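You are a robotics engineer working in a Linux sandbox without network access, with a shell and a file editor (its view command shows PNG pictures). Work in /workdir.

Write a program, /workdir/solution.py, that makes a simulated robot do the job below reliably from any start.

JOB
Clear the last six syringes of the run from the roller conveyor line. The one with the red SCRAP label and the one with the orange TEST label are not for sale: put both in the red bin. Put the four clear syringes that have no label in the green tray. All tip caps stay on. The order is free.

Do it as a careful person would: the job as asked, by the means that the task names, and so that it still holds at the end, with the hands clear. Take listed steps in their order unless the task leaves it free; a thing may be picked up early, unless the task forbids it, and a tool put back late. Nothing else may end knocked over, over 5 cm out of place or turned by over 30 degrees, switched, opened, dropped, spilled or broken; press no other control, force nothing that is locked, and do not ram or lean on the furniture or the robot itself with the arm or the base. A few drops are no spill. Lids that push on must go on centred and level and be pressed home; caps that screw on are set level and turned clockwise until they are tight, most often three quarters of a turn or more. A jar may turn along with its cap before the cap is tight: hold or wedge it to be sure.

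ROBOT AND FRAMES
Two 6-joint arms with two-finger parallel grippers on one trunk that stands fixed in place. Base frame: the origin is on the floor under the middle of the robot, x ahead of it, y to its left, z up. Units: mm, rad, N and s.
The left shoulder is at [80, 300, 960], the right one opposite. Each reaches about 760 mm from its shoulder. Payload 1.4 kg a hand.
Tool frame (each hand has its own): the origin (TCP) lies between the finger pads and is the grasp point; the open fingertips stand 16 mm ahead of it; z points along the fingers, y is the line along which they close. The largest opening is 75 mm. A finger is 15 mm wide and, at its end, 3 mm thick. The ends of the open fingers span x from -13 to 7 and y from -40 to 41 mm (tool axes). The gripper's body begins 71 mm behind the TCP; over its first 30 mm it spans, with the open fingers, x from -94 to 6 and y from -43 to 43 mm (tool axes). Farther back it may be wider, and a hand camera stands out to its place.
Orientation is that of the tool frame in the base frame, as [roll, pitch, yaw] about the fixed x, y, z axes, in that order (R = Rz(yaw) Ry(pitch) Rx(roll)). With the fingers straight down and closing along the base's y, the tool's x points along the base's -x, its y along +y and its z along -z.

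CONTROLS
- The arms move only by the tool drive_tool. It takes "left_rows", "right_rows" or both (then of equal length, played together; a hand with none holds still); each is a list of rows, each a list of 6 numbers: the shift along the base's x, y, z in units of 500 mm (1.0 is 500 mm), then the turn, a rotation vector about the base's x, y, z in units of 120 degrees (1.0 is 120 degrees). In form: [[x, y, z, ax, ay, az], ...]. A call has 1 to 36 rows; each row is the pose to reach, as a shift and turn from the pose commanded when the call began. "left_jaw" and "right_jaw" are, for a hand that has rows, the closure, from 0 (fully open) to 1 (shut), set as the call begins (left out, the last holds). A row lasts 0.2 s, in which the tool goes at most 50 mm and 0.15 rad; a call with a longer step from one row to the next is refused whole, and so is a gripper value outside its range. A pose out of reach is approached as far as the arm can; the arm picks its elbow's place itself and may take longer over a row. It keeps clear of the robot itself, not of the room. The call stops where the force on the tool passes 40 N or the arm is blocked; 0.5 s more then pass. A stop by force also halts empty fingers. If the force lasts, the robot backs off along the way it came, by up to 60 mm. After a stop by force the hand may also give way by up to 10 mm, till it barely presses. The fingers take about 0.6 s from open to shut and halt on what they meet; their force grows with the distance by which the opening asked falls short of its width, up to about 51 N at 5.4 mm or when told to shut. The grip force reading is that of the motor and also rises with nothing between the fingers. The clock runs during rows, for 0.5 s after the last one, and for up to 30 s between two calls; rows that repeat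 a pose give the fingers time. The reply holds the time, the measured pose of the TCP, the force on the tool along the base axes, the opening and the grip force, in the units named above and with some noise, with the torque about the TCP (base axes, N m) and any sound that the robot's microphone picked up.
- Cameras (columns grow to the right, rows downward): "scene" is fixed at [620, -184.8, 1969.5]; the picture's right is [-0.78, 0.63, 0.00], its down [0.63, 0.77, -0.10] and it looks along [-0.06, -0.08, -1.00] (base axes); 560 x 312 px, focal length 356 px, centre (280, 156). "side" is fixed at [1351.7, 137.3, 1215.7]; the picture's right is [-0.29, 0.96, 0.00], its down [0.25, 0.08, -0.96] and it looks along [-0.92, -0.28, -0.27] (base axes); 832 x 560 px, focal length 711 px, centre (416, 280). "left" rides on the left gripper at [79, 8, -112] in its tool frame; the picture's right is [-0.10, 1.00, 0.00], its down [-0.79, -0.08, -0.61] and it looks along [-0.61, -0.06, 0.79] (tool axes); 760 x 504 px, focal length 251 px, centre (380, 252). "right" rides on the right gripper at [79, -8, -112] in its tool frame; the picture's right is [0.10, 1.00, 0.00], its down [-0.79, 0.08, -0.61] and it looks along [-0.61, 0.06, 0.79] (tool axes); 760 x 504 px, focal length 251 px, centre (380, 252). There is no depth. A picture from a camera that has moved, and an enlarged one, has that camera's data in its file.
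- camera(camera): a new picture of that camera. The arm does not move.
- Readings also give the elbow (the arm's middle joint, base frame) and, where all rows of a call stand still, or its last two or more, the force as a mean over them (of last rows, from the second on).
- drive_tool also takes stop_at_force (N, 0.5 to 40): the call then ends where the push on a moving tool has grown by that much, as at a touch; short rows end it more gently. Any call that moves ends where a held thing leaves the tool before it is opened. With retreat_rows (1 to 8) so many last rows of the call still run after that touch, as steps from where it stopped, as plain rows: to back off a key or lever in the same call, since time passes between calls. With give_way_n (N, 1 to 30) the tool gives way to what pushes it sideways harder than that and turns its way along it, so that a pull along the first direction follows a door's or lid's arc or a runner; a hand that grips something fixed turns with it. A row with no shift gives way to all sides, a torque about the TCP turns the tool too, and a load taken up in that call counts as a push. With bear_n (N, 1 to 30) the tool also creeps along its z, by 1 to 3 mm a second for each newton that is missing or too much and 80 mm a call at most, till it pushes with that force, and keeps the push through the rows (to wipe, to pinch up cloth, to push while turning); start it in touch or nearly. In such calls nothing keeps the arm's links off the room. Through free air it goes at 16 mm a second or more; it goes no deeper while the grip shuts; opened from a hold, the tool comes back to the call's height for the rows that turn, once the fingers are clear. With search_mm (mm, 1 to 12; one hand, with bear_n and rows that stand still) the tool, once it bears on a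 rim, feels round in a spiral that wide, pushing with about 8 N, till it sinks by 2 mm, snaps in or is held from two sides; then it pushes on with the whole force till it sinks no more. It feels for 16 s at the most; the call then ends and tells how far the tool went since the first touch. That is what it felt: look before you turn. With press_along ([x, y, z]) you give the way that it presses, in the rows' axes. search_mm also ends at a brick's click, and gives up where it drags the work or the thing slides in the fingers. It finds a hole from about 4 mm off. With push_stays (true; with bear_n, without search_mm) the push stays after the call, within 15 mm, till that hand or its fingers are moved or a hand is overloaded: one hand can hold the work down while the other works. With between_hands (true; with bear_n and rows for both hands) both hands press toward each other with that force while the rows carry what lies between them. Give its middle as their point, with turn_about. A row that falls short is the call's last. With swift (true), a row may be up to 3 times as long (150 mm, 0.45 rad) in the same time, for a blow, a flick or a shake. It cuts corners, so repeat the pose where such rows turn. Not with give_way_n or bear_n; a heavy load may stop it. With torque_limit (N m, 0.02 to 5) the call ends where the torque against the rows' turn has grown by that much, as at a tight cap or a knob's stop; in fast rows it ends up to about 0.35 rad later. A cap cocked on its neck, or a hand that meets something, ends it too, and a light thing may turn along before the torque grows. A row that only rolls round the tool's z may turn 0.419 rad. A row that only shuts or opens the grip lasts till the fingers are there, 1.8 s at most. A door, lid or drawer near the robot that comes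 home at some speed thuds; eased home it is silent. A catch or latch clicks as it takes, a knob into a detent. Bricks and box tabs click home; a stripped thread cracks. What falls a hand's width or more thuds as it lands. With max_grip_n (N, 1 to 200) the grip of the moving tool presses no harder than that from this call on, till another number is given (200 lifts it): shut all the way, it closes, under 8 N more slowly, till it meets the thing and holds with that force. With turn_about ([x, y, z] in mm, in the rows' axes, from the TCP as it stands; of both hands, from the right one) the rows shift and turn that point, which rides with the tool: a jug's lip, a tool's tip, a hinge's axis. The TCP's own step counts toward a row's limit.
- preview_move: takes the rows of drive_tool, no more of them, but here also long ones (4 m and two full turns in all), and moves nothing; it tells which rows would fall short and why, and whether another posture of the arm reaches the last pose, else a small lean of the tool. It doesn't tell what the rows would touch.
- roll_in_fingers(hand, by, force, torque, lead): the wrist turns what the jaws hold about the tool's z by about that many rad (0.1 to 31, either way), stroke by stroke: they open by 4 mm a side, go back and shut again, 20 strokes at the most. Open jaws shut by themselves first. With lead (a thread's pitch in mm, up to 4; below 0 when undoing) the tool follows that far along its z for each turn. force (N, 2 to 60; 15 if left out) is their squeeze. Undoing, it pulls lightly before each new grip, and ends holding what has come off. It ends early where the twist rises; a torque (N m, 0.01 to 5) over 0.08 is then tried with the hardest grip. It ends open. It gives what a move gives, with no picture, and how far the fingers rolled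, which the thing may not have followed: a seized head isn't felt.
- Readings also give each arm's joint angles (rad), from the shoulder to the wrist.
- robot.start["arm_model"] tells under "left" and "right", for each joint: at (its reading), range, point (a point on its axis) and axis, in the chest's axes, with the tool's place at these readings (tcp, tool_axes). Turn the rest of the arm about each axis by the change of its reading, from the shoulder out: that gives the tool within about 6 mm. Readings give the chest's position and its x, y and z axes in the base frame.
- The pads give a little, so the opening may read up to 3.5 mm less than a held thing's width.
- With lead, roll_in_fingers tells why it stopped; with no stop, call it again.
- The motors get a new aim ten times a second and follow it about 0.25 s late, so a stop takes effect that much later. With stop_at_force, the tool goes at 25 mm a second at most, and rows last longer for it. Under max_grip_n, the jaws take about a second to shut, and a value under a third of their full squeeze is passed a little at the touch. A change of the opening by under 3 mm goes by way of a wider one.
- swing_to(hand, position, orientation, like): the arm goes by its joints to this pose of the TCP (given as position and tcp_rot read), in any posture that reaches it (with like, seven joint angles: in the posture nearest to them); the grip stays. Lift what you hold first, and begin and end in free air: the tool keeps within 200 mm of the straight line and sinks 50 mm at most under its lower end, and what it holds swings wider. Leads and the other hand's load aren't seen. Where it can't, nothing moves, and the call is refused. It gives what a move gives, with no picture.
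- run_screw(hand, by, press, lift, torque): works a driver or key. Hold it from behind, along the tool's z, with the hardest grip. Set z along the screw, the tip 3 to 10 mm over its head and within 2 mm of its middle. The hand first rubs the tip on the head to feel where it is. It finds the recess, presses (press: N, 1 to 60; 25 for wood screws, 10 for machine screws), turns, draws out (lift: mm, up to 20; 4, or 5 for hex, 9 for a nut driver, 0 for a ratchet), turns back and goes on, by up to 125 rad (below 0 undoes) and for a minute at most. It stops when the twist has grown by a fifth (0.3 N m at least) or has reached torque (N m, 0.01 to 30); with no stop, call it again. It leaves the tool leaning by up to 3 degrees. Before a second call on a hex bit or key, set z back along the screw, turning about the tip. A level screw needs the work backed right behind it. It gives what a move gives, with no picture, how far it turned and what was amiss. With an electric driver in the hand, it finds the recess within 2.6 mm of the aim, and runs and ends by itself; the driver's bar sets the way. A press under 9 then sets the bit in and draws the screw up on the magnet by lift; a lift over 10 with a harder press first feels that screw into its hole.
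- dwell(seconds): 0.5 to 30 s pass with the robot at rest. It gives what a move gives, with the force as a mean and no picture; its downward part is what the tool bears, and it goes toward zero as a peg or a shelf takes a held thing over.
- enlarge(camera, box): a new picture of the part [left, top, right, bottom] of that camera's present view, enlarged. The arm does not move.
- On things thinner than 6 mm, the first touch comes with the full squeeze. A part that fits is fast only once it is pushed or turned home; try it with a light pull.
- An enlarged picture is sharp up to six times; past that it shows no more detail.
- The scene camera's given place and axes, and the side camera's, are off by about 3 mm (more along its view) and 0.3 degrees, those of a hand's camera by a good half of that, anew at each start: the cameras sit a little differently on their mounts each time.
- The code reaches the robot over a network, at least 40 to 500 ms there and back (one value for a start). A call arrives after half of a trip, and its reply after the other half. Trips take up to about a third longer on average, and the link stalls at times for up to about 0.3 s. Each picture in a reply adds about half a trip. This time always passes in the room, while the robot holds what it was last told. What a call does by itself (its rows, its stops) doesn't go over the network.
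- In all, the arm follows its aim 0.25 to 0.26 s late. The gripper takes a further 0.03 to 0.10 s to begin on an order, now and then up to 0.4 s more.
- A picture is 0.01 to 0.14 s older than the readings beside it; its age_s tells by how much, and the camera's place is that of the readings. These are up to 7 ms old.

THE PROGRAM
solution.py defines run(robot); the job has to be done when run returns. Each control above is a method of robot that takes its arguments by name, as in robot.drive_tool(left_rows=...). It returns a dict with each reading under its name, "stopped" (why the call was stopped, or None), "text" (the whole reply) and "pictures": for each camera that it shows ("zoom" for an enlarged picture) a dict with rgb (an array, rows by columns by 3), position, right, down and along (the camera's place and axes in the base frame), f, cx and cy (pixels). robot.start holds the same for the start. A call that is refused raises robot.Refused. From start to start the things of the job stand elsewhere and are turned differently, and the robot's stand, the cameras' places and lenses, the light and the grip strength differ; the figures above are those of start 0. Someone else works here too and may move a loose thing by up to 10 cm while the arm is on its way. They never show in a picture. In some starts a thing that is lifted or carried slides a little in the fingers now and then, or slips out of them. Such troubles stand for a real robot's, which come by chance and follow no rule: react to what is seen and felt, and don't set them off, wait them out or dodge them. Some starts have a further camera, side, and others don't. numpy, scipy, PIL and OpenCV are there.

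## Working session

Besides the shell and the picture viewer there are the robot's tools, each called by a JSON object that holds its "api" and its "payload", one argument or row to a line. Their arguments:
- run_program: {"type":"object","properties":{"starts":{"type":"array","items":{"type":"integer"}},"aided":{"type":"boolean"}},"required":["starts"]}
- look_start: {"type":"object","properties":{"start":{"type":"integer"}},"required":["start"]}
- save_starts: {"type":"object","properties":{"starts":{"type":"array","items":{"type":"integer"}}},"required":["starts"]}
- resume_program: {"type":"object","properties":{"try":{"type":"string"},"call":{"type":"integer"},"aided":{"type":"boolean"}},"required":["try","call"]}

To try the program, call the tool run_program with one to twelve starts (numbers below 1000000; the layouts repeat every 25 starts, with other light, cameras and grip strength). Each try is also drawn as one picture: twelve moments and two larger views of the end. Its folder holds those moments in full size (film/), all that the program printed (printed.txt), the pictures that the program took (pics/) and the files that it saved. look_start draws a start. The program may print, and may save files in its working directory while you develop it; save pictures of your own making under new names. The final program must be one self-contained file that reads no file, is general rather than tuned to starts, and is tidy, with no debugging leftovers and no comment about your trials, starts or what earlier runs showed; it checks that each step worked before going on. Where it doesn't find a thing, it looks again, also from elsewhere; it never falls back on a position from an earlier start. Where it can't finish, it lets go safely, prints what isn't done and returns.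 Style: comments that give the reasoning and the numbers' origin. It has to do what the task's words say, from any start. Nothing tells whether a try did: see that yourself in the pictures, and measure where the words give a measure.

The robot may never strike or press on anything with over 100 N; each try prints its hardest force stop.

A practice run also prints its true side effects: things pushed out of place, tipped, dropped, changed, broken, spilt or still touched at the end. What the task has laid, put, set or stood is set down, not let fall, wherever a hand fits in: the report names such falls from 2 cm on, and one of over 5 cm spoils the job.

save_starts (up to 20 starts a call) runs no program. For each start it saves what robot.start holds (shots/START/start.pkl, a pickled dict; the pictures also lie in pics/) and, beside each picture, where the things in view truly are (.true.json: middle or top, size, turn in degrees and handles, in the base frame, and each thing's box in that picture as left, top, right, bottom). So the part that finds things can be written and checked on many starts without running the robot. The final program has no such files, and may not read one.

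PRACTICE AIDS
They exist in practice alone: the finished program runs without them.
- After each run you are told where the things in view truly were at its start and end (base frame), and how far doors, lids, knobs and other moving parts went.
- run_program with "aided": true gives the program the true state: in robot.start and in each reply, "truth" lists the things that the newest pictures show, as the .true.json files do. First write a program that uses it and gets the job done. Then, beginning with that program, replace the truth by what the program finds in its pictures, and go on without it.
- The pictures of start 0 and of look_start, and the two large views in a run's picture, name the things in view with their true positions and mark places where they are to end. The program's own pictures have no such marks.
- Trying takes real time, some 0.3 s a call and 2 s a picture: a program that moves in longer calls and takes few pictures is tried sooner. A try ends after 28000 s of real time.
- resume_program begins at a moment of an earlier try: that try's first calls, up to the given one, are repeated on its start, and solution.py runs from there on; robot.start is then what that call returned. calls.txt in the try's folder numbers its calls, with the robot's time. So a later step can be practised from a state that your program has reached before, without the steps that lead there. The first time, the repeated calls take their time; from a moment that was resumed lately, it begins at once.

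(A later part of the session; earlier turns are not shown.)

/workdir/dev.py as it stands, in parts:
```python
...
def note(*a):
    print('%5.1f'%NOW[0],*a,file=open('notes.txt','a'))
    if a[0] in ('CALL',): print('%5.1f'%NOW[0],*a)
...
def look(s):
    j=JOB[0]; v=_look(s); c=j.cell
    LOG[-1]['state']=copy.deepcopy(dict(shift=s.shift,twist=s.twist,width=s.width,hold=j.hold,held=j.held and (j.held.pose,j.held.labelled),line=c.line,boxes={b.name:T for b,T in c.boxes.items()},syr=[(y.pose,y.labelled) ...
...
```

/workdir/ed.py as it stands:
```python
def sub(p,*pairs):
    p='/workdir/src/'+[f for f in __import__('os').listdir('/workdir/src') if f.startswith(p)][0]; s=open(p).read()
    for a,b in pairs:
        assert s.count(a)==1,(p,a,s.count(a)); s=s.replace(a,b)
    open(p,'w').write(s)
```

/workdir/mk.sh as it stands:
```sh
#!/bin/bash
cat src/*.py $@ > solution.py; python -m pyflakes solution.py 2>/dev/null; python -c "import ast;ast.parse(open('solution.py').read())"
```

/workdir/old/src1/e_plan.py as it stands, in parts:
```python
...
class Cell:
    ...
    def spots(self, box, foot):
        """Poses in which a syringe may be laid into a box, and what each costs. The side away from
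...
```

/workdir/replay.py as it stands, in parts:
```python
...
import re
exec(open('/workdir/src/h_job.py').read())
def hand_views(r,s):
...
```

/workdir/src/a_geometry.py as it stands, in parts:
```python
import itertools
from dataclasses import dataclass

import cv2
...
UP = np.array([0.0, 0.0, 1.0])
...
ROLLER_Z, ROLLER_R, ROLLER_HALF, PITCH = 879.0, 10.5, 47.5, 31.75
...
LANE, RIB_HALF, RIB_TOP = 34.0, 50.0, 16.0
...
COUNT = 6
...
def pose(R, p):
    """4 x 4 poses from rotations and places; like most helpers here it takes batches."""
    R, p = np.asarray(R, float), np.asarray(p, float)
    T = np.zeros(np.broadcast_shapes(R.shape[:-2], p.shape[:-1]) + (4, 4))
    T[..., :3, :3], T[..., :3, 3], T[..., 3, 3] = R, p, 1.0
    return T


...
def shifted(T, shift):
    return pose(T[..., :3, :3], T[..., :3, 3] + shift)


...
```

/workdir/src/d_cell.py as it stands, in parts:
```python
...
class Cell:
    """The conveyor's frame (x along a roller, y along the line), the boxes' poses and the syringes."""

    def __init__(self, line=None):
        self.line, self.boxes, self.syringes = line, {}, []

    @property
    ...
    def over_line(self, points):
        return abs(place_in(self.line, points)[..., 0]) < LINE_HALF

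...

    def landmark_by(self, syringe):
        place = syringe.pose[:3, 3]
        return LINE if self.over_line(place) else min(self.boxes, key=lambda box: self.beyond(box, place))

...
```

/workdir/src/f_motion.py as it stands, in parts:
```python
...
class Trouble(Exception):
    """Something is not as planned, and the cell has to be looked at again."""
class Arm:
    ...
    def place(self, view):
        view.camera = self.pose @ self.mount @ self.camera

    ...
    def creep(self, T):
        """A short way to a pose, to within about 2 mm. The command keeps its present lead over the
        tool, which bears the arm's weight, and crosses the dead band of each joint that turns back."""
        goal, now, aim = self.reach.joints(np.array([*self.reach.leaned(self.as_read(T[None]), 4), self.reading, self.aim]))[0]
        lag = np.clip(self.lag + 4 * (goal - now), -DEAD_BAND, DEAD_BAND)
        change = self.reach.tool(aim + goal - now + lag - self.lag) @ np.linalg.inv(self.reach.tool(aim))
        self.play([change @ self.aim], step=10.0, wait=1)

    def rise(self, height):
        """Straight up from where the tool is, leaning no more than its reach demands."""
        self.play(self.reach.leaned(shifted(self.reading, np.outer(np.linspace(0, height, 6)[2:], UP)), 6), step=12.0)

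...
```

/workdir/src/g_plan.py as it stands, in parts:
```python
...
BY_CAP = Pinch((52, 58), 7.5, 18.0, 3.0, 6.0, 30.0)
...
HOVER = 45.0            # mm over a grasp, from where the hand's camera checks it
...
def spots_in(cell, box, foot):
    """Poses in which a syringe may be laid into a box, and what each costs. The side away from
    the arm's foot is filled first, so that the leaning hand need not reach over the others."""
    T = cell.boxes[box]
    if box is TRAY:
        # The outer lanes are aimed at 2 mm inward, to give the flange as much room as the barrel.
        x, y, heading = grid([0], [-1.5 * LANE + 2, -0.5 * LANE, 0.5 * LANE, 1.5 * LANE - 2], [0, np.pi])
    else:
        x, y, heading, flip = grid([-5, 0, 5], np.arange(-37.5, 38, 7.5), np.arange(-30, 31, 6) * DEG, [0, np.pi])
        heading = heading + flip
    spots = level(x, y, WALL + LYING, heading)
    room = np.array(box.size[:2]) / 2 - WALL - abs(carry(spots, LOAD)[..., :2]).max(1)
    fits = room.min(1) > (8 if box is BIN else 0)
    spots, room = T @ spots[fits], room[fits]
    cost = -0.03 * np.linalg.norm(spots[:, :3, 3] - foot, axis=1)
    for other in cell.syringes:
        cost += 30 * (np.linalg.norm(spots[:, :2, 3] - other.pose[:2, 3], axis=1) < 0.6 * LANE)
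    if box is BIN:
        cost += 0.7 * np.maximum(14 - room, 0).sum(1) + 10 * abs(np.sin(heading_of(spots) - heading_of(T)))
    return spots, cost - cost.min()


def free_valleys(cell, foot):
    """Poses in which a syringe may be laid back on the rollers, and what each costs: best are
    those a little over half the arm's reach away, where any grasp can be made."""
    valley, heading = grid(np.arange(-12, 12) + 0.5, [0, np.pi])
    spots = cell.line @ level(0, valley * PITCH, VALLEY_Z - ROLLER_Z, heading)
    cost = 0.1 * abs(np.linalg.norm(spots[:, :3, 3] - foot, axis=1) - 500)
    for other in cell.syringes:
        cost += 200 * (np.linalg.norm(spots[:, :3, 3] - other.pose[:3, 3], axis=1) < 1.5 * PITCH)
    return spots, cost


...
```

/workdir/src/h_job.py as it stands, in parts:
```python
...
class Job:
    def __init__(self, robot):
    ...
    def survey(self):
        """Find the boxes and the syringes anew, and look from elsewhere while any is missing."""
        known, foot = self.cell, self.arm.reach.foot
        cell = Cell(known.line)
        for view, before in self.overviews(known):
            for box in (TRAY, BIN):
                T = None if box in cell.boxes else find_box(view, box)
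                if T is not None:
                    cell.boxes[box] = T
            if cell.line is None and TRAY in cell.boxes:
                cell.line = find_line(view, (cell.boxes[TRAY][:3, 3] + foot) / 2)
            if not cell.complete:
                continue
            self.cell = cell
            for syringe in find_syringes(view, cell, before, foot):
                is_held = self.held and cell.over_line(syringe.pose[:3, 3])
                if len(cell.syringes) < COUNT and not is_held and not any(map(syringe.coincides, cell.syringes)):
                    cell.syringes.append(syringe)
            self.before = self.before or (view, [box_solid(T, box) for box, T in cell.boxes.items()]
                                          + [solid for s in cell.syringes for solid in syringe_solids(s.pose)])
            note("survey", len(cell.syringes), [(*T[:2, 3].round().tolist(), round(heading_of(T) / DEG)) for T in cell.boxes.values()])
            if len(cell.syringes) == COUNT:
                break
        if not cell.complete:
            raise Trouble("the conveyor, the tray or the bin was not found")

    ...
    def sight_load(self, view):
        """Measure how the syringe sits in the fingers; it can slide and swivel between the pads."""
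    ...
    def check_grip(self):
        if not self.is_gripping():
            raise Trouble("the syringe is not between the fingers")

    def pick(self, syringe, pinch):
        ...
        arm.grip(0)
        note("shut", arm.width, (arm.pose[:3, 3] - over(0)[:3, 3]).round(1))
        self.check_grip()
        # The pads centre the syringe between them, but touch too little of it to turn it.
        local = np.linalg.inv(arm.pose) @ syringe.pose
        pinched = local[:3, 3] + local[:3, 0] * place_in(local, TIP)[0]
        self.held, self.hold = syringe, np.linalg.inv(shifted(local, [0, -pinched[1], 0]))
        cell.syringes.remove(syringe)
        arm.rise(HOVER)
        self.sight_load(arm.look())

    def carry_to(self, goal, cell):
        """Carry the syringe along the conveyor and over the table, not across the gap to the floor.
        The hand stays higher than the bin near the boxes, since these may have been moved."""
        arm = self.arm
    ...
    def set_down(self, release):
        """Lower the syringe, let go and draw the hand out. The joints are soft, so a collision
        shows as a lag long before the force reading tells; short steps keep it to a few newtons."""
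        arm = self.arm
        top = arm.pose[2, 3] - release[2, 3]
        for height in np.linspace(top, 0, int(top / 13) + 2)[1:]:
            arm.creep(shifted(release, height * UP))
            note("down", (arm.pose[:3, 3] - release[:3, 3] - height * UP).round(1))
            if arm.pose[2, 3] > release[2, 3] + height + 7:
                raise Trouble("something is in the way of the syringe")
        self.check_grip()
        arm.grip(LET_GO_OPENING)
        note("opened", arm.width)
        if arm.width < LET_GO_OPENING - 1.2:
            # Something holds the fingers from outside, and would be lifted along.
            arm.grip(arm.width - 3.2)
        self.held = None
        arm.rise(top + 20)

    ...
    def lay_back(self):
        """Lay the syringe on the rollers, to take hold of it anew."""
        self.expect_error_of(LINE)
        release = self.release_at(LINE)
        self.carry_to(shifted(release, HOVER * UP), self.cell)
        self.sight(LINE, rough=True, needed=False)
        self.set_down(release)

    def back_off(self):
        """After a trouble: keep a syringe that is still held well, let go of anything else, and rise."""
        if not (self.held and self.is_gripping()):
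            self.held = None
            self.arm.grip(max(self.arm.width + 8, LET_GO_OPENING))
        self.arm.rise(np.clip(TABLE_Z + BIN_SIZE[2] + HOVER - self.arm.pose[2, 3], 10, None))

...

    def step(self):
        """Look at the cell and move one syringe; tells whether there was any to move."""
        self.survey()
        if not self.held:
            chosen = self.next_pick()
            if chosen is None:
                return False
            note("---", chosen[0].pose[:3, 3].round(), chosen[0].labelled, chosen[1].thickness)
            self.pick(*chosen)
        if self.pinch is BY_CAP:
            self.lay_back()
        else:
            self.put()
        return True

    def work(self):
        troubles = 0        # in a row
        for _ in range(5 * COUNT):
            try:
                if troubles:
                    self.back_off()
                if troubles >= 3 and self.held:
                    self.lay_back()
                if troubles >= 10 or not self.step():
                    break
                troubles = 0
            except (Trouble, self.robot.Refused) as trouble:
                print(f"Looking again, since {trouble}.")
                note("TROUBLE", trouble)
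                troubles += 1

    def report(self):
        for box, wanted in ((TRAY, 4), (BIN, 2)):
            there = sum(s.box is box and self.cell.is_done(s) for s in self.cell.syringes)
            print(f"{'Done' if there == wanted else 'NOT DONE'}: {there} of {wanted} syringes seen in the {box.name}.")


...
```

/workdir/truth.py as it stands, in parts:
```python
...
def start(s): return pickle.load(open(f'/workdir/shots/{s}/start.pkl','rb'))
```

View /workdir/view/a.png

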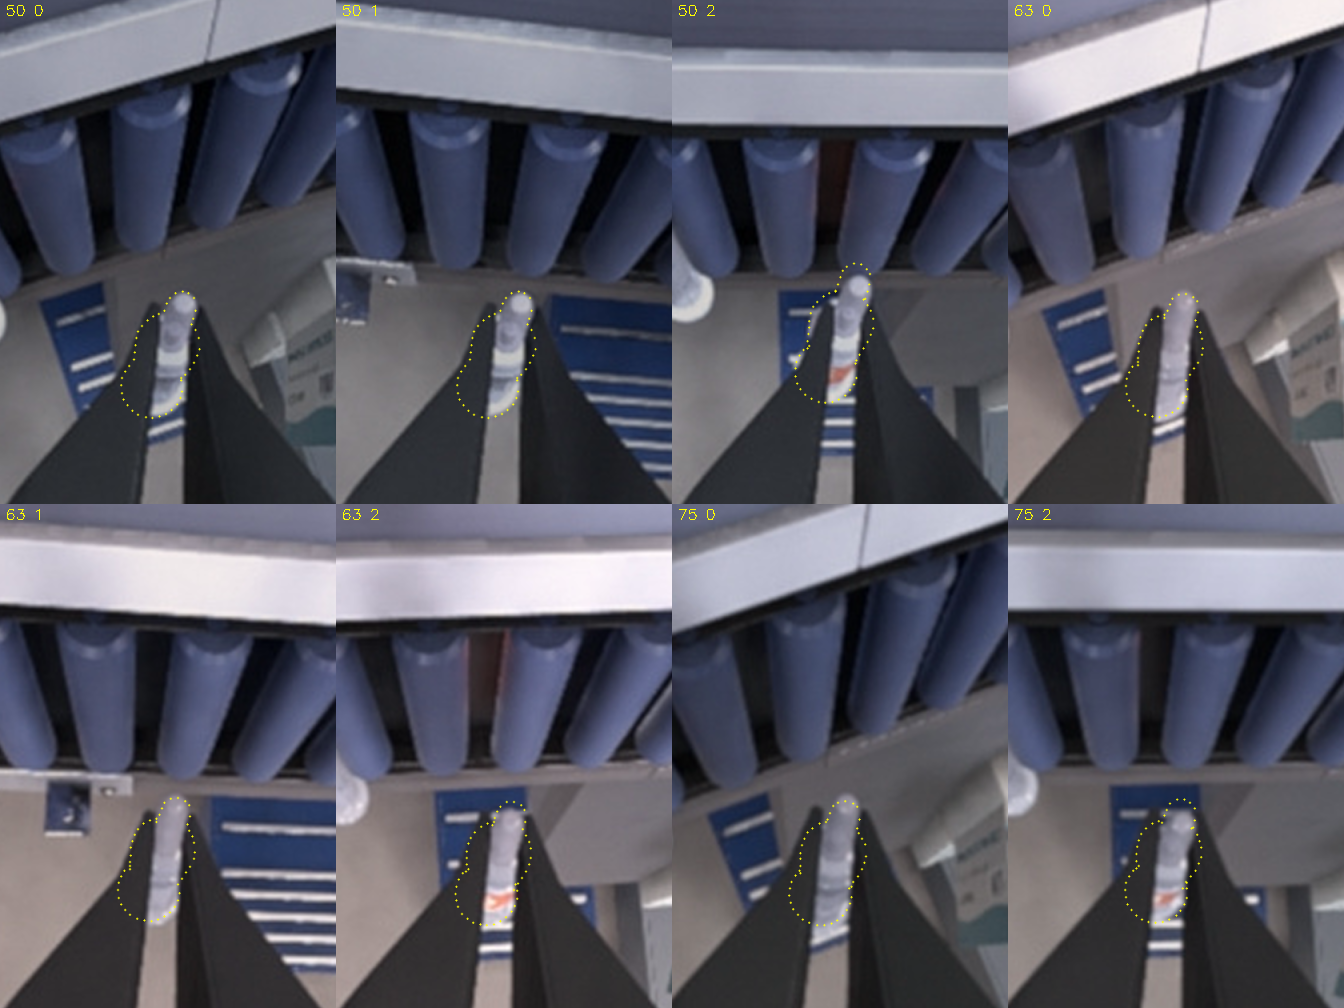

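```bash
cd /workdir; cat > /tmp/e.py <<'EOF'
import sys; sys.path.insert(0,'/workdir')
from ed import sub
sub('d',('''    def __init__(self, line=None):
        self.line, self.boxes, self.syringes = line, {}, []
''','''    def __init__(self, line=None, blocked=()):
        self.line, self.boxes, self.syringes = line, {}, []
        self.blocked = list(blocked)    # places where something unseen stopped a syringe on its way down
'''),
('''    def landmark_by(''','''    def crowd(self, spots, radius):
        """How many syringes or blocked places lie within that radius of each spot."""
        places = [s.pose[:3, 3] for s in self.syringes] + self.blocked
        return sum(np.linalg.norm(spots[:, :2, 3] - place[:2], axis=1) < radius for place in places)

    def landmark_by('''))
sub('g',('''    cost = -0.03 * np.linalg.norm(spots[:, :3, 3] - foot, axis=1)
    for other in cell.syringes:
        cost += 30 * (np.linalg.norm(spots[:, :2, 3] - other.pose[:2, 3], axis=1) < 0.6 * LANE)
''','''    cost = 30 * cell.crowd(spots, 0.6 * LANE) - 0.03 * np.linalg.norm(spots[:, :3, 3] - foot, axis=1)
'''),
('''    cost = 0.1 * abs(np.linalg.norm(spots[:, :3, 3] - foot, axis=1) - 500)
    for other in cell.syringes:
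        cost += 200 * (np.linalg.norm(spots[:, :3, 3] - other.pose[:3, 3], axis=1) < 1.5 * PITCH)
    return spots, cost
''','''    return spots, 200 * cell.crowd(spots, 1.5 * PITCH) + 0.1 * abs(np.linalg.norm(spots[:, :3, 3] - foot, axis=1) - 500)
'''))
sub('h',('''        cell = Cell(known.line)
''','''        cell = Cell(known.line, known.blocked)
        if self.held:
            # The hand will hide part of the conveyor, so what lay there is taken to lie there still.
            cell.syringes = [s for s in known.syringes if known.over_line(s.pose[:3, 3])]
'''),
('''                is_held = self.held and cell.over_line(syringe.pose[:3, 3])
                if len(cell.syringes) < COUNT and not is_held and''','''                is_hidden = self.held and cell.over_line(syringe.pose[:3, 3])
                if len(cell.syringes) < COUNT and not is_hidden and'''),
('''        arm.rise(HOVER)
        self.sight_load(arm.look())
''','''        arm.rise(HOVER)
        self.check_grip()
        # Shut on the cap, the fingers hide the whole syringe from the hand's camera.
        if pinch is not BY_CAP:
            self.sight_load(arm.look())
'''),
('''                raise Trouble("something is in the way of the syringe")
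''','''                self.cell.blocked.append((release @ np.linalg.inv(self.hold))[:3, 3])
                raise Trouble("something is in the way of the syringe")
'''),
('''    def step(self):
        """Look at the cell and move one syringe; tells whether there was any to move."""
        self.survey()
''','''    def step(self, troubles):
        """Look at the cell and move one syringe; tells whether there was any to move. After three
        troubles in a row, a syringe that is still held is laid down, to be taken anew."""
        self.survey()
        if self.held and troubles >= 3:
            self.lay_back()
            return True
'''))
s=open('/workdir/src/h_job.py').read()
a=s.index('    def work'); b=s.index('    def report')
s=s[:a]+'''    def attempt(self, action, *arguments):
        """The action's result, or None after a trouble, from which the hand has then backed off."""
        try:
            return action(*arguments)
        except (Trouble, self.robot.Refused) as trouble:
            print(f"Backing off, since {trouble}.")
            note("TROUBLE", trouble)
        with suppress(Trouble, self.robot.Refused):
            self.back_off()
        return None

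    def work(self):
        troubles = 0        # in a row
        for _ in range(5 * COUNT):
            moved = self.attempt(self.step, troubles)
            if moved is False:
                return
            troubles = 0 if moved else troubles + 1
            if troubles >= 10:
                break
        if self.held:
            self.attempt(self.lay_back)
        if self.held:
            self.attempt(self.let_go)
        self.attempt(self.survey)

'''+s[b:]
s=s.replace('''    def back_off(self):''','''    def let_go(self):
        """The last resort: lower the syringe onto whatever lies below, feeling for it, and open."""
        for _ in range(15):
            height = self.arm.pose[2, 3]
            self.arm.creep(shifted(self.arm.pose, -10 * UP))
            if self.arm.pose[2, 3] > height - 3:
                break
        self.held = None
        self.back_off()

    def back_off(self):''')
open('/workdir/src/h_job.py','w').write(s)
sub('a',("import itertools\n","import itertools\nfrom contextlib import suppress\n"))
EOF
python /tmp/e.py; ./mk.sh dev.py; cat > nn.sh <<'EOF'
#!/bin/bash
# nn.sh run start...: compact notes
r=$(printf %03d $1); shift
for s in "$@"; do echo "== $s"; grep -e chose -e shut -e TROUBLE -e '---' -e opened -e CALL -e 'survey [0-5]' runs/${r}_start$s/notes.txt | cut -c1-75 | sed 's/^ *[0-9.]* \(chose\|shut\|opened\)/\1/; s/yaw 0 //' | awk '{printf "%s | ", $0} /TROUBLE|opened/ {print ""}' | sed 's/  */ /g'; done
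EOF
chmod +x nn.sh
```

```text
(no output)
```

{"api": "run_program", "payload": {
  "starts": [100,113,51,52,53,54]
}}

```text
start 100: the program ran to its end; ended at 425 s after 249 calls; force stops 0; side effects: none; picture: runs/015_start100/film.png
truly, at the start (base frame, mm): syringe middle [770.0, -316.0, 890.0], turned 45.0 degrees; syringe tray middle [683.0, -89.0, 872.0], turned 115.0 degrees; syringe middle [680.0, -405.0, 890.0], turned 45.0 degrees; syringe middle [634.0, -450.0, 890.0], turned 45.0 degrees; syringe middle [589.0, -495.0, 890.0], turned 45.0 degrees; test syringe middle [722.0, -357.0, 890.0], turned -135.0 degrees; reject bin middle [573.0, 42.0, 897.0], turned 135.0 degrees; scrap syringe middle [542.0, -537.0, 890.0], turned -135.0 degrees; sponge middle [530.0, 219.0, 876.0]; tip cap middle [543.0, -448.0, 891.0], turned 45.0 degrees; tip cap middle [495.0, -490.0, 890.0], turned -135.0 degrees; tip cap middle [587.0, -403.0, 891.0], turned 45.0 degrees; tip cap middle [633.0, -359.0, 891.0], turned 45.0 degrees; roller chain middle [641.0, -434.0, 879.0], slid to -0.0 (shut -4.0, open 36.0); tip cap middle [675.0, -311.0, 890.0], turned -135.0 degrees; syringe plunger middle [604.0, -510.0, 890.0], slid to 0.0 (shut 0.0, open 66.0)
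truly, at the end (base frame, mm): syringe middle [670.0, -33.0, 875.0], turned 113.0 degrees; syringe tray middle [682.0, -86.0, 872.0], turned 114.0 degrees; syringe middle [680.0, -62.0, 876.0], turned 110.0 degrees; syringe middle [697.0, -93.0, 877.0], turned 104.0 degrees; syringe middle [710.0, -123.0, 878.0], turned 115.0 degrees; test syringe middle [600.0, 34.0, 875.0], turned 124.0 degrees; reject bin middle [573.0, 42.0, 897.0], turned 135.0 degrees; scrap syringe middle [568.0, 65.0, 875.0], turned -51.0 degrees; sponge middle [530.0, 219.0, 876.0]; syringe plunger middle [585.0, 78.0, 876.0], slid to 0.0 (shut 0.0, open 66.0); tip cap middle [516.0, 24.0, 872.0], turned -51.0 degrees; syringe plunger middle [616.0, 47.0, 876.0], slid to 0.0 (shut 0.0, open 66.0); tip cap middle [548.0, -7.0, 872.0], turned 124.0 degrees; kitchen scale middle [746.0, 350.0, 869.0], turned 135.0 degrees; kitchen scale tare button middle [768.0, 450.0, 879.0], slid to -0.0 (shut 0.0, open 2.0); tip cap middle [610.0, -61.0, 873.0], turned 113.0 degrees
truly, parts that move: roller chain slides from -4 (shut) to 36 (open) mm: -0 at the start, -0 to -0 on the way, -0 at the end; syringe plunger slides from 0 (shut) to 66 (open) mm: 0 at the start, 0 to 0 on the way, 0 at the end; kitchen scale tare button slides from 0 (shut) to 2 (open) mm: -0 at the start, -0 to -0 on the way, -0 at the end; conveyor emergency stop slides from 0 (shut) to 8 (open) mm: 0 at the start, 0 to 0 on the way, 0 at the end; speed dial turns from 0 (shut) to 100 (open) degrees: 50 at the start, 50 to 50 on the way, 50 at the end
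Backing off, since something is in the way of the syringe.
 52.9 CALL 30 stopped in row 6 (right hand): the held thing left the tool; the commanded pose is now the measured one e
Backing off, since a move was stopped (stopped in row 6 (right hand): the held thing left the tool; the commanded pose is now the measured one).
Done: 4 of 4 syringes seen in the green tray.
Done: 2 of 2 syringes seen in the red bin.

start 113: the program ran to its end; ended at 322 s after 212 calls; force stops 0; side effects: none; picture: runs/015_start113/film.png
truly, at the start (base frame, mm): syringe middle [770.0, -316.0, 890.0], turned 45.0 degrees; syringe tray middle [659.0, -92.0, 870.0], turned 135.0 degrees; syringe middle [680.0, -405.0, 890.0], turned 45.0 degrees; syringe middle [634.0, -450.0, 890.0], turned 45.0 degrees; syringe middle [589.0, -495.0, 890.0], turned 45.0 degrees; test syringe middle [722.0, -357.0, 890.0], turned -135.0 degrees; reject bin middle [497.0, 47.0, 897.0], turned -145.0 degrees; scrap syringe middle [542.0, -537.0, 890.0], turned -135.0 degrees; sponge middle [530.0, 219.0, 876.0]; tip cap middle [543.0, -448.0, 891.0], turned 45.0 degrees; tip cap middle [495.0, -490.0, 890.0], turned -135.0 degrees; tip cap middle [587.0, -403.0, 891.0], turned 45.0 degrees; tip cap middle [633.0, -359.0, 891.0], turned 45.0 degrees; roller chain middle [641.0, -434.0, 879.0], slid to -0.0 (shut -4.0, open 36.0); tip cap middle [675.0, -311.0, 890.0], turned -135.0 degrees; syringe plunger middle [604.0, -510.0, 890.0], slid to 0.0 (shut 0.0, open 66.0)
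truly, at the end (base frame, mm): syringe middle [696.0, -116.0, 875.0], turned 135.0 degrees; syringe tray middle [656.0, -89.0, 870.0], turned 135.0 degrees; syringe middle [651.0, -70.0, 875.0], turned 134.0 degrees; syringe middle [624.0, -47.0, 875.0], turned 130.0 degrees; syringe middle [671.0, -93.0, 875.0], turned 139.0 degrees; test syringe middle [498.0, 68.0, 875.0], turned 19.0 degrees; reject bin middle [497.0, 47.0, 897.0], turned -145.0 degrees; scrap syringe middle [540.0, 69.0, 875.0], turned -147.0 degrees; sponge middle [530.0, 219.0, 876.0]; tip cap middle [504.0, 124.0, 872.0], turned -147.0 degrees; syringe plunger middle [491.0, 88.0, 876.0], slid to 0.0 (shut 0.0, open 66.0); syringe plunger middle [551.0, 51.0, 876.0], slid to -0.0 (shut 0.0, open 66.0); tip cap middle [519.0, 5.0, 872.0], turned 19.0 degrees; kitchen scale middle [746.0, 350.0, 869.0], turned 135.0 degrees; tip cap middle [578.0, -94.0, 872.0], turned 129.0 degrees; kitchen scale tare button middle [768.0, 450.0, 879.0], slid to -0.0 (shut 0.0, open 2.0)
truly, parts that move: roller chain slides from -4 (shut) to 36 (open) mm: -0 at the start, -0 to -0 on the way, -0 at the end; syringe plunger slides from 0 (shut) to 66 (open) mm: 0 at the start, 0 to 0 on the way, -0 at the end; kitchen scale tare button slides from 0 (shut) to 2 (open) mm: -0 at the start, -0 to -0 on the way, -0 at the end; conveyor emergency stop slides from 0 (shut) to 8 (open) mm: 0 at the start, 0 to 0 on the way, 0 at the end; speed dial turns from 0 (shut) to 100 (open) degrees: 50 at the start, 50 to 50 on the way, 50 at the end
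Done: 4 of 4 syringes seen in the green tray.
Done: 2 of 2 syringes seen in the red bin.

start 51: the program ran to its end; ended at 253 s after 192 calls; force stops 0; side effects: none; picture: runs/015_start51/film.png
truly, at the start (base frame, mm): syringe middle [521.0, -568.0, 890.0], turned 0.0 degrees; syringe tray middle [636.0, -345.0, 870.0], turned 179.0 degrees; syringe middle [394.0, -567.0, 890.0], turned 0.0 degrees; syringe middle [331.0, -566.0, 890.0], turned 0.0 degrees; syringe middle [267.0, -567.0, 890.0], turned 0.0 degrees; test syringe middle [458.0, -563.0, 890.0], turned 180.0 degrees; reject bin middle [635.0, -175.0, 897.0], turned 90.0 degrees; scrap syringe middle [204.0, -563.0, 890.0], turned 180.0 degrees; syringe plunger middle [204.0, -584.0, 890.0], slid to -0.0 (shut 0.0, open 66.0); tip cap middle [203.0, -497.0, 890.0], turned 180.0 degrees; syringe plunger middle [267.0, -588.0, 890.0], slid to 0.0 (shut 0.0, open 66.0); tip cap middle [267.0, -501.0, 891.0], turned 0.0 degrees; syringe plunger middle [331.0, -587.0, 890.0], slid to 0.0 (shut 0.0, open 66.0); tip cap middle [331.0, -500.0, 891.0], turned 0.0 degrees; roller chain middle [346.0, -560.0, 879.0], slid to -0.0 (shut -4.0, open 36.0); syringe plunger middle [394.0, -588.0, 890.0], slid to -0.0 (shut 0.0, open 66.0)
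truly, at the end (base frame, mm): syringe middle [584.0, -332.0, 875.0], turned 178.0 degrees; syringe tray middle [635.0, -345.0, 870.0], turned 179.0 degrees; syringe middle [619.0, -349.0, 875.0], turned -2.0 degrees; syringe middle [658.0, -336.0, 875.0], turned 174.0 degrees; syringe middle [688.0, -354.0, 875.0], turned 2.0 degrees; test syringe middle [647.0, -170.0, 875.0], turned -82.0 degrees; reject bin middle [635.0, -175.0, 897.0], turned 90.0 degrees; scrap syringe middle [643.0, -130.0, 875.0], turned -89.0 degrees; tip cap middle [581.0, -170.0, 872.0], turned -82.0 degrees; tip cap middle [577.0, -131.0, 872.0], turned -89.0 degrees; syringe plunger middle [584.0, -311.0, 876.0], slid to 0.0 (shut 0.0, open 66.0); roller chain middle [346.0, -560.0, 879.0], slid to -0.0 (shut -4.0, open 36.0); tip cap middle [620.0, -283.0, 872.0], turned -2.0 degrees; tip cap middle [581.0, -398.0, 872.0], turned 178.0 degrees; syringe plunger middle [619.0, -370.0, 876.0], slid to 0.0 (shut 0.0, open 66.0); syringe plunger middle [664.0, -129.0, 876.0], slid to -0.0 (shut 0.0, open 66.0)
truly, parts that move: syringe plunger slides from 0 (shut) to 66 (open) mm: -0 at the start, -0 to -0 on the way, -0 at the end; roller chain slides from -4 (shut) to 36 (open) mm: -0 at the start, -0 to -0 on the way, -0 at the end; conveyor emergency stop slides from 0 (shut) to 8 (open) mm: 0 at the start, 0 to 0 on the way, 0 at the end; speed dial turns from 0 (shut) to 100 (open) degrees: 50 at the start, 50 to 50 on the way, 50 at the end
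Done: 4 of 4 syringes seen in the green tray.
Done: 2 of 2 syringes seen in the red bin.

start 52: the program ran to its end; ended at 241 s after 201 calls; force stops 0; side effects: none; picture: runs/015_start52/film.png
truly, at the start (base frame, mm): syringe middle [471.0, -568.0, 890.0], turned 0.0 degrees; syringe tray middle [585.0, -330.0, 870.0], turned 90.0 degrees; syringe middle [344.0, -567.0, 890.0], turned 0.0 degrees; syringe middle [281.0, -566.0, 890.0], turned 0.0 degrees; syringe middle [217.0, -567.0, 890.0], turned 0.0 degrees; test syringe middle [408.0, -563.0, 890.0], turned 180.0 degrees; reject bin middle [570.0, -168.0, 897.0], turned 79.0 degrees; scrap syringe middle [154.0, -563.0, 890.0], turned 180.0 degrees; syringe plunger middle [154.0, -584.0, 890.0], slid to -0.0 (shut 0.0, open 66.0); tip cap middle [153.0, -497.0, 890.0], turned 180.0 degrees; syringe plunger middle [217.0, -588.0, 890.0], slid to 0.0 (shut 0.0, open 66.0); tip cap middle [217.0, -501.0, 891.0], turned 0.0 degrees; syringe plunger middle [281.0, -587.0, 890.0], slid to 0.0 (shut 0.0, open 66.0); tip cap middle [281.0, -500.0, 891.0], turned 0.0 degrees; roller chain middle [296.0, -560.0, 879.0], slid to -0.0 (shut -4.0, open 36.0); syringe plunger middle [344.0, -588.0, 890.0], slid to -0.0 (shut 0.0, open 66.0)
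truly, at the end (base frame, mm): syringe middle [592.0, -311.0, 875.0], turned 91.0 degrees; syringe tray middle [585.0, -328.0, 870.0], turned 90.0 degrees; syringe middle [596.0, -342.0, 875.0], turned 85.0 degrees; syringe middle [595.0, -282.0, 875.0], turned 88.0 degrees; syringe middle [596.0, -373.0, 875.0], turned 92.0 degrees; test syringe middle [588.0, -140.0, 875.0], turned -98.0 degrees; reject bin middle [570.0, -168.0, 897.0], turned 79.0 degrees; scrap syringe middle [585.0, -169.0, 875.0], turned -101.0 degrees; tip cap middle [520.0, -157.0, 872.0], turned -101.0 degrees; tip cap middle [523.0, -127.0, 872.0], turned -98.0 degrees; tip cap middle [529.0, -281.0, 872.0], turned 88.0 degrees; tip cap middle [526.0, -311.0, 872.0], turned 91.0 degrees; tip cap middle [530.0, -341.0, 872.0], turned 85.0 degrees; tip cap middle [530.0, -374.0, 872.0], turned 92.0 degrees; syringe plunger middle [606.0, -173.0, 876.0], slid to -0.0 (shut 0.0, open 66.0); syringe plunger middle [608.0, -144.0, 876.0], slid to -0.0 (shut 0.0, open 66.0)
truly, parts that move: syringe plunger slides from 0 (shut) to 66 (open) mm: -0 at the start, -0 to -0 on the way, -0 at the end; roller chain slides from -4 (shut) to 36 (open) mm: -0 at the start, -0 to -0 on the way, -0 at the end; speed dial turns from 0 (shut) to 100 (open) degrees: 50 at the start, 50 to 50 on the way, 50 at the end
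Done: 4 of 4 syringes seen in the green tray.
Done: 2 of 2 syringes seen in the red bin.

start 53: the program ran to its end; ended at 273 s after 225 calls; force stops 0; side effects: none; picture: runs/015_start53/film.png
truly, at the start (base frame, mm): syringe middle [521.0, -568.0, 890.0], turned 0.0 degrees; syringe tray middle [622.0, -354.0, 872.0], turned -80.0 degrees; syringe middle [394.0, -567.0, 890.0], turned 0.0 degrees; syringe middle [331.0, -566.0, 890.0], turned 0.0 degrees; syringe middle [267.0, -567.0, 890.0], turned 0.0 degrees; test syringe middle [458.0, -563.0, 890.0], turned 180.0 degrees; reject bin middle [614.0, -161.0, 897.0], turned -86.0 degrees; scrap syringe middle [204.0, -563.0, 890.0], turned 180.0 degrees; tip cap middle [203.0, -497.0, 890.0], turned 180.0 degrees; syringe plunger middle [204.0, -584.0, 890.0], slid to -0.0 (shut 0.0, open 66.0); tip cap middle [267.0, -501.0, 891.0], turned 0.0 degrees; syringe plunger middle [267.0, -588.0, 890.0], slid to 0.0 (shut 0.0, open 66.0); tip cap middle [331.0, -500.0, 891.0], turned 0.0 degrees; syringe plunger middle [331.0, -587.0, 890.0], slid to 0.0 (shut 0.0, open 66.0); roller chain middle [346.0, -560.0, 879.0], slid to -0.0 (shut -4.0, open 36.0); tip cap middle [394.0, -501.0, 891.0], turned 0.0 degrees
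truly, at the end (base frame, mm): syringe middle [633.0, -365.0, 875.0], turned 103.0 degrees; syringe tray middle [621.0, -349.0, 870.0], turned -79.0 degrees; syringe middle [624.0, -327.0, 875.0], turned 99.0 degrees; syringe middle [640.0, -399.0, 875.0], turned 96.0 degrees; syringe middle [621.0, -298.0, 875.0], turned 102.0 degrees; test syringe middle [626.0, -154.0, 875.0], turned -84.0 degrees; reject bin middle [614.0, -161.0, 897.0], turned -86.0 degrees; scrap syringe middle [628.0, -192.0, 875.0], turned -87.0 degrees; tip cap middle [563.0, -196.0, 872.0], turned -87.0 degrees; tip cap middle [560.0, -158.0, 872.0], turned -84.0 degrees; tip cap middle [557.0, -310.0, 872.0], turned 102.0 degrees; tip cap middle [560.0, -341.0, 872.0], turned 99.0 degrees; tip cap middle [568.0, -378.0, 872.0], turned 103.0 degrees; roller chain middle [346.0, -560.0, 879.0], slid to -0.0 (shut -4.0, open 36.0); tip cap middle [575.0, -410.0, 872.0], turned 96.0 degrees; syringe plunger middle [649.0, -191.0, 876.0], slid to -0.0 (shut 0.0, open 66.0)
truly, parts that move: syringe plunger slides from 0 (shut) to 66 (open) mm: -0 at the start, -0 to -0 on the way, -0 at the end; roller chain slides from -4 (shut) to 36 (open) mm: -0 at the start, -0 to -0 on the way, -0 at the end; conveyor emergency stop slides from 0 (shut) to 8 (open) mm: 0 at the start, 0 to 0 on the way, 0 at the end; speed dial turns from 0 (shut) to 100 (open) degrees: 50 at the start, 50 to 50 on the way, 50 at the end
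Backing off, since something is in the way of the syringe.
Done: 4 of 4 syringes seen in the green tray.
Done: 2 of 2 syringes seen in the red bin.

start 54: the program ran to its end; ended at 421 s after 273 calls; force stops 0; side effects: none; picture: runs/015_start54/film.png
truly, at the start (base frame, mm): syringe middle [521.0, -568.0, 890.0], turned 0.0 degrees; syringe tray middle [616.0, -343.0, 872.0], turned 68.0 degrees; syringe middle [394.0, -567.0, 890.0], turned 0.0 degrees; syringe middle [331.0, -566.0, 890.0], turned 0.0 degrees; syringe middle [267.0, -567.0, 890.0], turned 0.0 degrees; test syringe middle [458.0, -563.0, 890.0], turned 180.0 degrees; reject bin middle [704.0, -154.0, 897.0], turned 92.0 degrees; scrap syringe middle [204.0, -563.0, 890.0], turned 180.0 degrees; syringe plunger middle [204.0, -584.0, 890.0], slid to -0.0 (shut 0.0, open 66.0); tip cap middle [203.0, -497.0, 890.0], turned 180.0 degrees; tip cap middle [267.0, -501.0, 891.0], turned 0.0 degrees; syringe plunger middle [267.0, -588.0, 890.0], slid to 0.0 (shut 0.0, open 66.0); tip cap middle [331.0, -500.0, 891.0], turned 0.0 degrees; syringe plunger middle [331.0, -587.0, 890.0], slid to 0.0 (shut 0.0, open 66.0); roller chain middle [346.0, -560.0, 879.0], slid to -0.0 (shut -4.0, open 36.0); tip cap middle [394.0, -501.0, 891.0], turned 0.0 degrees
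truly, at the end (base frame, mm): syringe middle [631.0, -325.0, 876.0], turned 68.0 degrees; syringe tray middle [616.0, -343.0, 872.0], turned 68.0 degrees; syringe middle [619.0, -356.0, 877.0], turned 64.0 degrees; syringe middle [607.0, -387.0, 878.0], turned 62.0 degrees; syringe middle [645.0, -300.0, 875.0], turned 70.0 degrees; test syringe middle [708.0, -170.0, 875.0], turned 67.0 degrees; reject bin middle [704.0, -154.0, 897.0], turned 92.0 degrees; scrap syringe middle [721.0, -105.0, 875.0], turned 87.0 degrees; tip cap middle [570.0, -300.0, 873.0], turned 68.0 degrees; tip cap middle [584.0, -275.0, 873.0], turned 70.0 degrees; tip cap middle [558.0, -332.0, 874.0], turned 64.0 degrees; tip cap middle [546.0, -363.0, 875.0], turned 61.0 degrees; tip cap middle [646.0, -146.0, 872.0], turned 67.0 degrees; tip cap middle [655.0, -104.0, 872.0], turned 87.0 degrees; syringe plunger middle [650.0, -333.0, 877.0], slid to -0.0 (shut 0.0, open 66.0); syringe plunger middle [665.0, -308.0, 876.0], slid to -0.0 (shut 0.0, open 66.0)
truly, parts that move: syringe plunger slides from 0 (shut) to 66 (open) mm: -0 at the start, -0 to -0 on the way, -0 at the end; roller chain slides from -4 (shut) to 36 (open) mm: -0 at the start, -0 to -0 on the way, -0 at the end; conveyor emergency stop slides from 0 (shut) to 8 (open) mm: 0 at the start, 0 to 0 on the way, 0 at the end; speed dial turns from 0 (shut) to 100 (open) degrees: 50 at the start, 50 to 50 on the way, 50 at the end
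Backing off, since the syringe sits askew in the fingers.
Backing off, since the syringe sits askew in the fingers.
Backing off, since the syringe sits askew in the fingers.
Done: 4 of 4 syringes seen in the green tray.
NOT DONE: 1 of 2 syringes seen in the red bin.
```

```bash
cd /workdir; ./nn.sh 15 100 113 53 54; grep -v -e spot -e find_ runs/015_start100/notes.txt | sed -n 2,36p | cut -c1-100
```

```text
== 100
chose 22 -45 roll -12 cost 52 | 3.2 --- [ 715. -357. 890.] True 18.0 | chose 22 -45 roll -12 cost 52 | shut 16.3 [ 0.9 -2.6 2.8] | 44.7 TROUBLE something is in the way of the syringe | 
 52.9 CALL 30 stopped in row 6 (right hand): the held thing left the tool; | 52.9 TROUBLE a move was stopped (stopped in row 6 (right hand): the held t | 
chose 22 -45 roll 0 cost 12 | 61.3 --- [ 673. -405. 890.] False 18.0 | chose 22 -45 roll 0 cost 12 | shut 16.8 [ 1.2 -0.9 1.5] | opened 24.8 | 
chose 22 -45 roll 0 cost 9 | 107.1 --- [ 629. -450. 890.] False 18.0 | chose 22 -45 roll 0 cost 9 | shut 17.0 [ 2.4 -2.2 -0. ] | opened 24.8 | 
chose 0 -45 roll 0 cost 5 | 153.7 --- [ 612. -479. 890.] True 18.0 | chose 0 -45 roll 0 cost 5 | shut 17.1 [ 2.4 -2.2 -0.4] | opened 24.6 | 
chose 22 -45 roll 0 cost 9 | 209.1 --- [ 584. -496. 890.] False 18.0 | chose 22 -45 roll 0 cost 9 | shut 16.9 [ 2.2 -2.1 0.1] | opened 24.8 | 
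chose 0 -45 roll 0 cost 5 | 257.1 --- [ 536. -538. 890.] True 18.0 | chose 0 -45 roll 0 cost 5 | shut 16.9 [ 2. -2.9 -0.3] | opened 25.0 | 
chose 58 -45 roll -18 cost 100 | 313.7 --- [ 763. -316. 890.] False 7.5 | chose 58 -45 roll -18 cost 100 | shut 5.6 [ 0.7 -1.2 -6.1] | opened 24.8 | 
chose 12 -45 roll 0 cost 7 | 366.5 --- [ 430. -656. 890.] False 18.0 | chose 12 -45 roll 0 cost 7 | shut 16.9 [ 3.6 -2.3 -0.3] | opened 25.0 | 
== 113
chose 22 -45 roll -12 cost 55 | 3.1 --- [ 717. -342. 890.] True 18.0 | chose 22 -45 roll -12 cost 55 | shut 17.0 [1.6 0.3 0.9] | opened 25.1 | 
chose 22 -45 roll 0 cost 14 | 58.9 --- [ 675. -390. 890.] False 18.0 | chose 22 -45 roll 0 cost 14 | shut 16.8 [ 1. -0.3 1.5] | opened 25.2 | 
chose 0 -45 roll 0 cost 6 | 99.7 --- [ 629. -435. 890.] False 18.0 | chose 0 -45 roll 0 cost 6 | shut 16.9 [ 1.3 -1.4 0.5] | opened 24.8 | 
chose 12 -45 roll 0 cost 7 | 139.8 --- [ 585. -480. 890.] False 18.0 | chose 12 -45 roll 0 cost 7 | shut 16.7 [ 2.4 -2.3 0.2] | opened 25.1 | 
chose -15 -30 roll 0 cost 2 | 181.2 --- [ 537. -522. 890.] True 18.0 | chose -15 -30 roll 0 cost 2 | shut 17.1 [ 2.1 -1.3 -0.1] | opened 24.8 | 
chose 52 -45 roll -20 cost 90 | 230.3 --- [ 765. -301. 890.] False 7.5 | chose 52 -45 roll -20 cost 90 | shut 7.2 [ 0.8 -0.7 1.6] | opened 24.8 | 
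chose 12 -45 roll 0 cost 7 | 275.9 --- [ 410. -664. 890.] False 18.0 | chose 12 -45 roll 0 cost 7 | shut 16.9 [ 2.7 -3.6 0.9] | opened 24.7 | 
== 53
chose 0 -38 roll 0 cost 3 | 3.6 --- [ 458. -553. 890.] True 18.0 | chose 0 -38 roll 0 cost 3 | shut 16.8 [-0.3 -1.5 -0.2] | 38.9 TROUBLE something is in the way of the syringe | 
 47.1 survey 5 [(622.0, -353.0, 10), (613.0, -159.0, 5)] | opened 24.9 | 
chose -15 -45 roll 0 cost 6 | 75.8 --- [ 521. -557. 890.] False 18.0 | chose -15 -45 roll 0 cost 6 | shut 17.2 [ 0.2 -1.3 0.2] | opened 24.6 | 
chose -15 -38 roll 0 cost 3 | 113.3 --- [ 394. -557. 890.] False 18.0 | chose -15 -38 roll 0 cost 3 | shut 17.1 [-1.2 -2.3 0.2] | opened 24.8 | 
chose 0 -30 roll 0 cost 2 | 150.1 --- [ 331. -557. 890.] False 18.0 | chose 0 -30 roll 0 cost 2 | shut 16.5 [-0.6 -2.2 -0.6] | opened 24.9 | 
chose 0 -30 roll 0 cost 2 | 188.1 --- [ 267. -557. 890.] False 18.0 | chose 0 -30 roll 0 cost 2 | shut 17.1 [ 0.1 -1.6 0.3] | opened 24.7 | 
chose 0 -38 roll 0 cost 3 | 226.3 --- [ 204. -553. 890.] True 18.0 | chose 0 -38 roll 0 cost 3 | shut 16.6 [ 0.1 -3.8 0. ] | opened 24.8 | 
== 54
chose -15 -45 roll 0 cost 6 | 3.8 --- [ 523. -561. 890.] False 18.0 | chose -15 -45 roll 0 cost 6 | shut 16.8 [-0.4 -2.2 0.9] | opened 24.8 | 
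chose 0 -45 roll 0 cost 5 | 50.2 --- [ 460. -556. 890.] True 18.0 | chose 0 -45 roll 0 cost 5 | shut 17.0 [ 2.5 -2.8 1.2] | 80.6 TROUBLE the syringe sits askew in the fingers | 
 89.4 survey 5 [(618.0, -346.0, 158), (706.0, -156.0, 2)] | 102.3 TROUBLE the syringe sits askew in the fingers | 
111.2 survey 5 [(618.0, -346.0, 158), (706.0, -156.0, 2)] | 124.5 TROUBLE the syringe sits askew in the fingers | 
133.6 survey 5 [(618.0, -346.0, 158), (706.0, -156.0, 2)] | opened 25.0 | 
chose 0 -45 roll 0 cost 6 | 156.3 --- [ 491. -582. 890.] True 18.0 | chose 0 -45 roll 0 cost 6 | shut 16.8 [ 0.8 -2.4 0.5] | opened 24.9 | 
chose -15 -38 roll 0 cost 3 | 211.9 --- [ 396. -560. 890.] False 18.0 | chose -15 -38 roll 0 cost 3 | shut 17.4 [ 0.1 -1.6 0.7] | opened 25.0 | 
chose 0 -30 roll 0 cost 2 | 257.8 --- [ 333. -559. 890.] False 18.0 | chose 0 -30 roll 0 cost 2 | shut 16.6 [ 0.9 -1.8 0.5] | opened 24.9 | 
chose 0 -38 roll 0 cost 3 | 303.9 --- [ 269. -559. 890.] False 18.0 | chose 0 -38 roll 0 cost 3 | shut 17.3 [ 0.2 -2.9 1. ] | opened 25.1 | 
chose 0 -38 roll 0 cost 3 | 349.5 --- [ 206. -555. 890.] True 18.0 | chose 0 -38 roll 0 cost 3 | shut 17.0 [-0.2 -3.2 0.7] | opened 24.4 | 
404.0 survey 5 [(618.0, -346.0, 158), (706.0, -156.0, 2)] | 411.8 survey 5 [(618.0, -346.0, 158), (706.0, -156.0, 2)] |   3.2 chose 22 -45 yaw 0 roll -12 cost 52
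  3.2 --- [ 715. -357.  890.] True 18.0
  3.2 chose 22 -45 yaw 0 roll -12 cost 52
 17.0  fit 1 sight* 0.93 0.68 [-0.4  4.3  6.8] [ 2.1 -2.6 -0.9]
 17.0  fit 2 sight_syringe* 0.79 0.22 [ 0.8 -0.7  0. ] [0. 0. 0.]
 17.0  fit 3 sight_syringe* 0.44 0.30 [ 0.5 -0.3  0. ] [0. 0. 0.]
 17.0 grasp [-41. -45. -12.] 29.0 22.0
 21.0  fit 4 sight* 0.88 0.47 [ 0.6  0.6 -0.2] [-0.   0.1 -0.1]
 21.0  fit 5 sight_syringe* 0.84 0.30 [-0.  0.  0.] [0. 0. 0.]
 24.5 pressed [ 0.2 -1.3  4.2]
 27.0 shut 16.3 [ 0.9 -2.6  2.8]
 29.9 load 0.98/48 0.98/48 [ 0.6 -0.  -0.1] [ 0.  -0.2 -0. ]
 29.9 release 6 [0.  0.  4.5] [ 13. -46.  -1.] 73.0
 37.1  fit 6 sight* 0.82 0.50 [-1.2  2.1  1.8] [-0.1  0.8  0.4]
 37.1 load 0.96/47 0.96/46 [ 0.8 -0.  -0.1] [ 0.  -0.2  0.1]
 37.1 release 6 [ 0.  -0.   4.5] [ 12. -46.  -1.] 69.0
 41.2  fit 7 sight* 0.87 0.62 [ 1.6 -2.   0. ] [-0.1 -0.  -0.2]
 41.2 load 0.94/46 0.96/46 [ 0.4 -0.   0. ] [ 0.  -0.1  0.1]
 41.2 release 6 [0.  0.  4.5] [ 12. -46.  -1.] 69.0
 43.3 down [-1.2 -1.  -6.6]
 44.7 down [0.4 1.2 7.5]
 44.7 TROUBLE something is in the way of the syringe
 46.0 release 4 [0. 0. 2.] [ -0. -46. -13.] 167.0
 52.9 CALL 30 stopped in row 6 (right hand): the held thing left the tool; the commanded pose is now
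 52.9 TROUBLE a move was stopped (stopped in row 6 (right hand): the held thing left the tool; the c
 61.3 survey 6 [(682.0, -95.0, 25), (570.0, 38.0, 45)]
 61.3 chose 22 -45 yaw 0 roll 0 cost 12
 61.3 --- [ 673. -405.  890.] False 18.0
 61.3 chose 22 -45 yaw 0 roll 0 cost 12
 73.6  fit 8 sight* 0.92 0.46 [-0.3 -1.  -1.5] [-0.1 -0.  -0.2]
 73.6  fit 9 sight_syringe* 0.86 0.28 [ 0.3 -0.3  0. ] [0. 0. 0.]
 73.6  fit 10 sight_syringe* 0.41 0.30 [-2.6  2.5  0. ] [0. 0. 0.]
 73.6 grasp [-37. -45.  -0.] 29.0 30.0
 77.2  fit 11 sight* 0.85 0.65 [ 0.1 -0.  -0.1] [ 0.1  0.  -0.1]
 77.2  fit 12 sight_syringe* 0.91 0.72 [ 0.2 -0.3  0. ] [0. 0. 0.]
```

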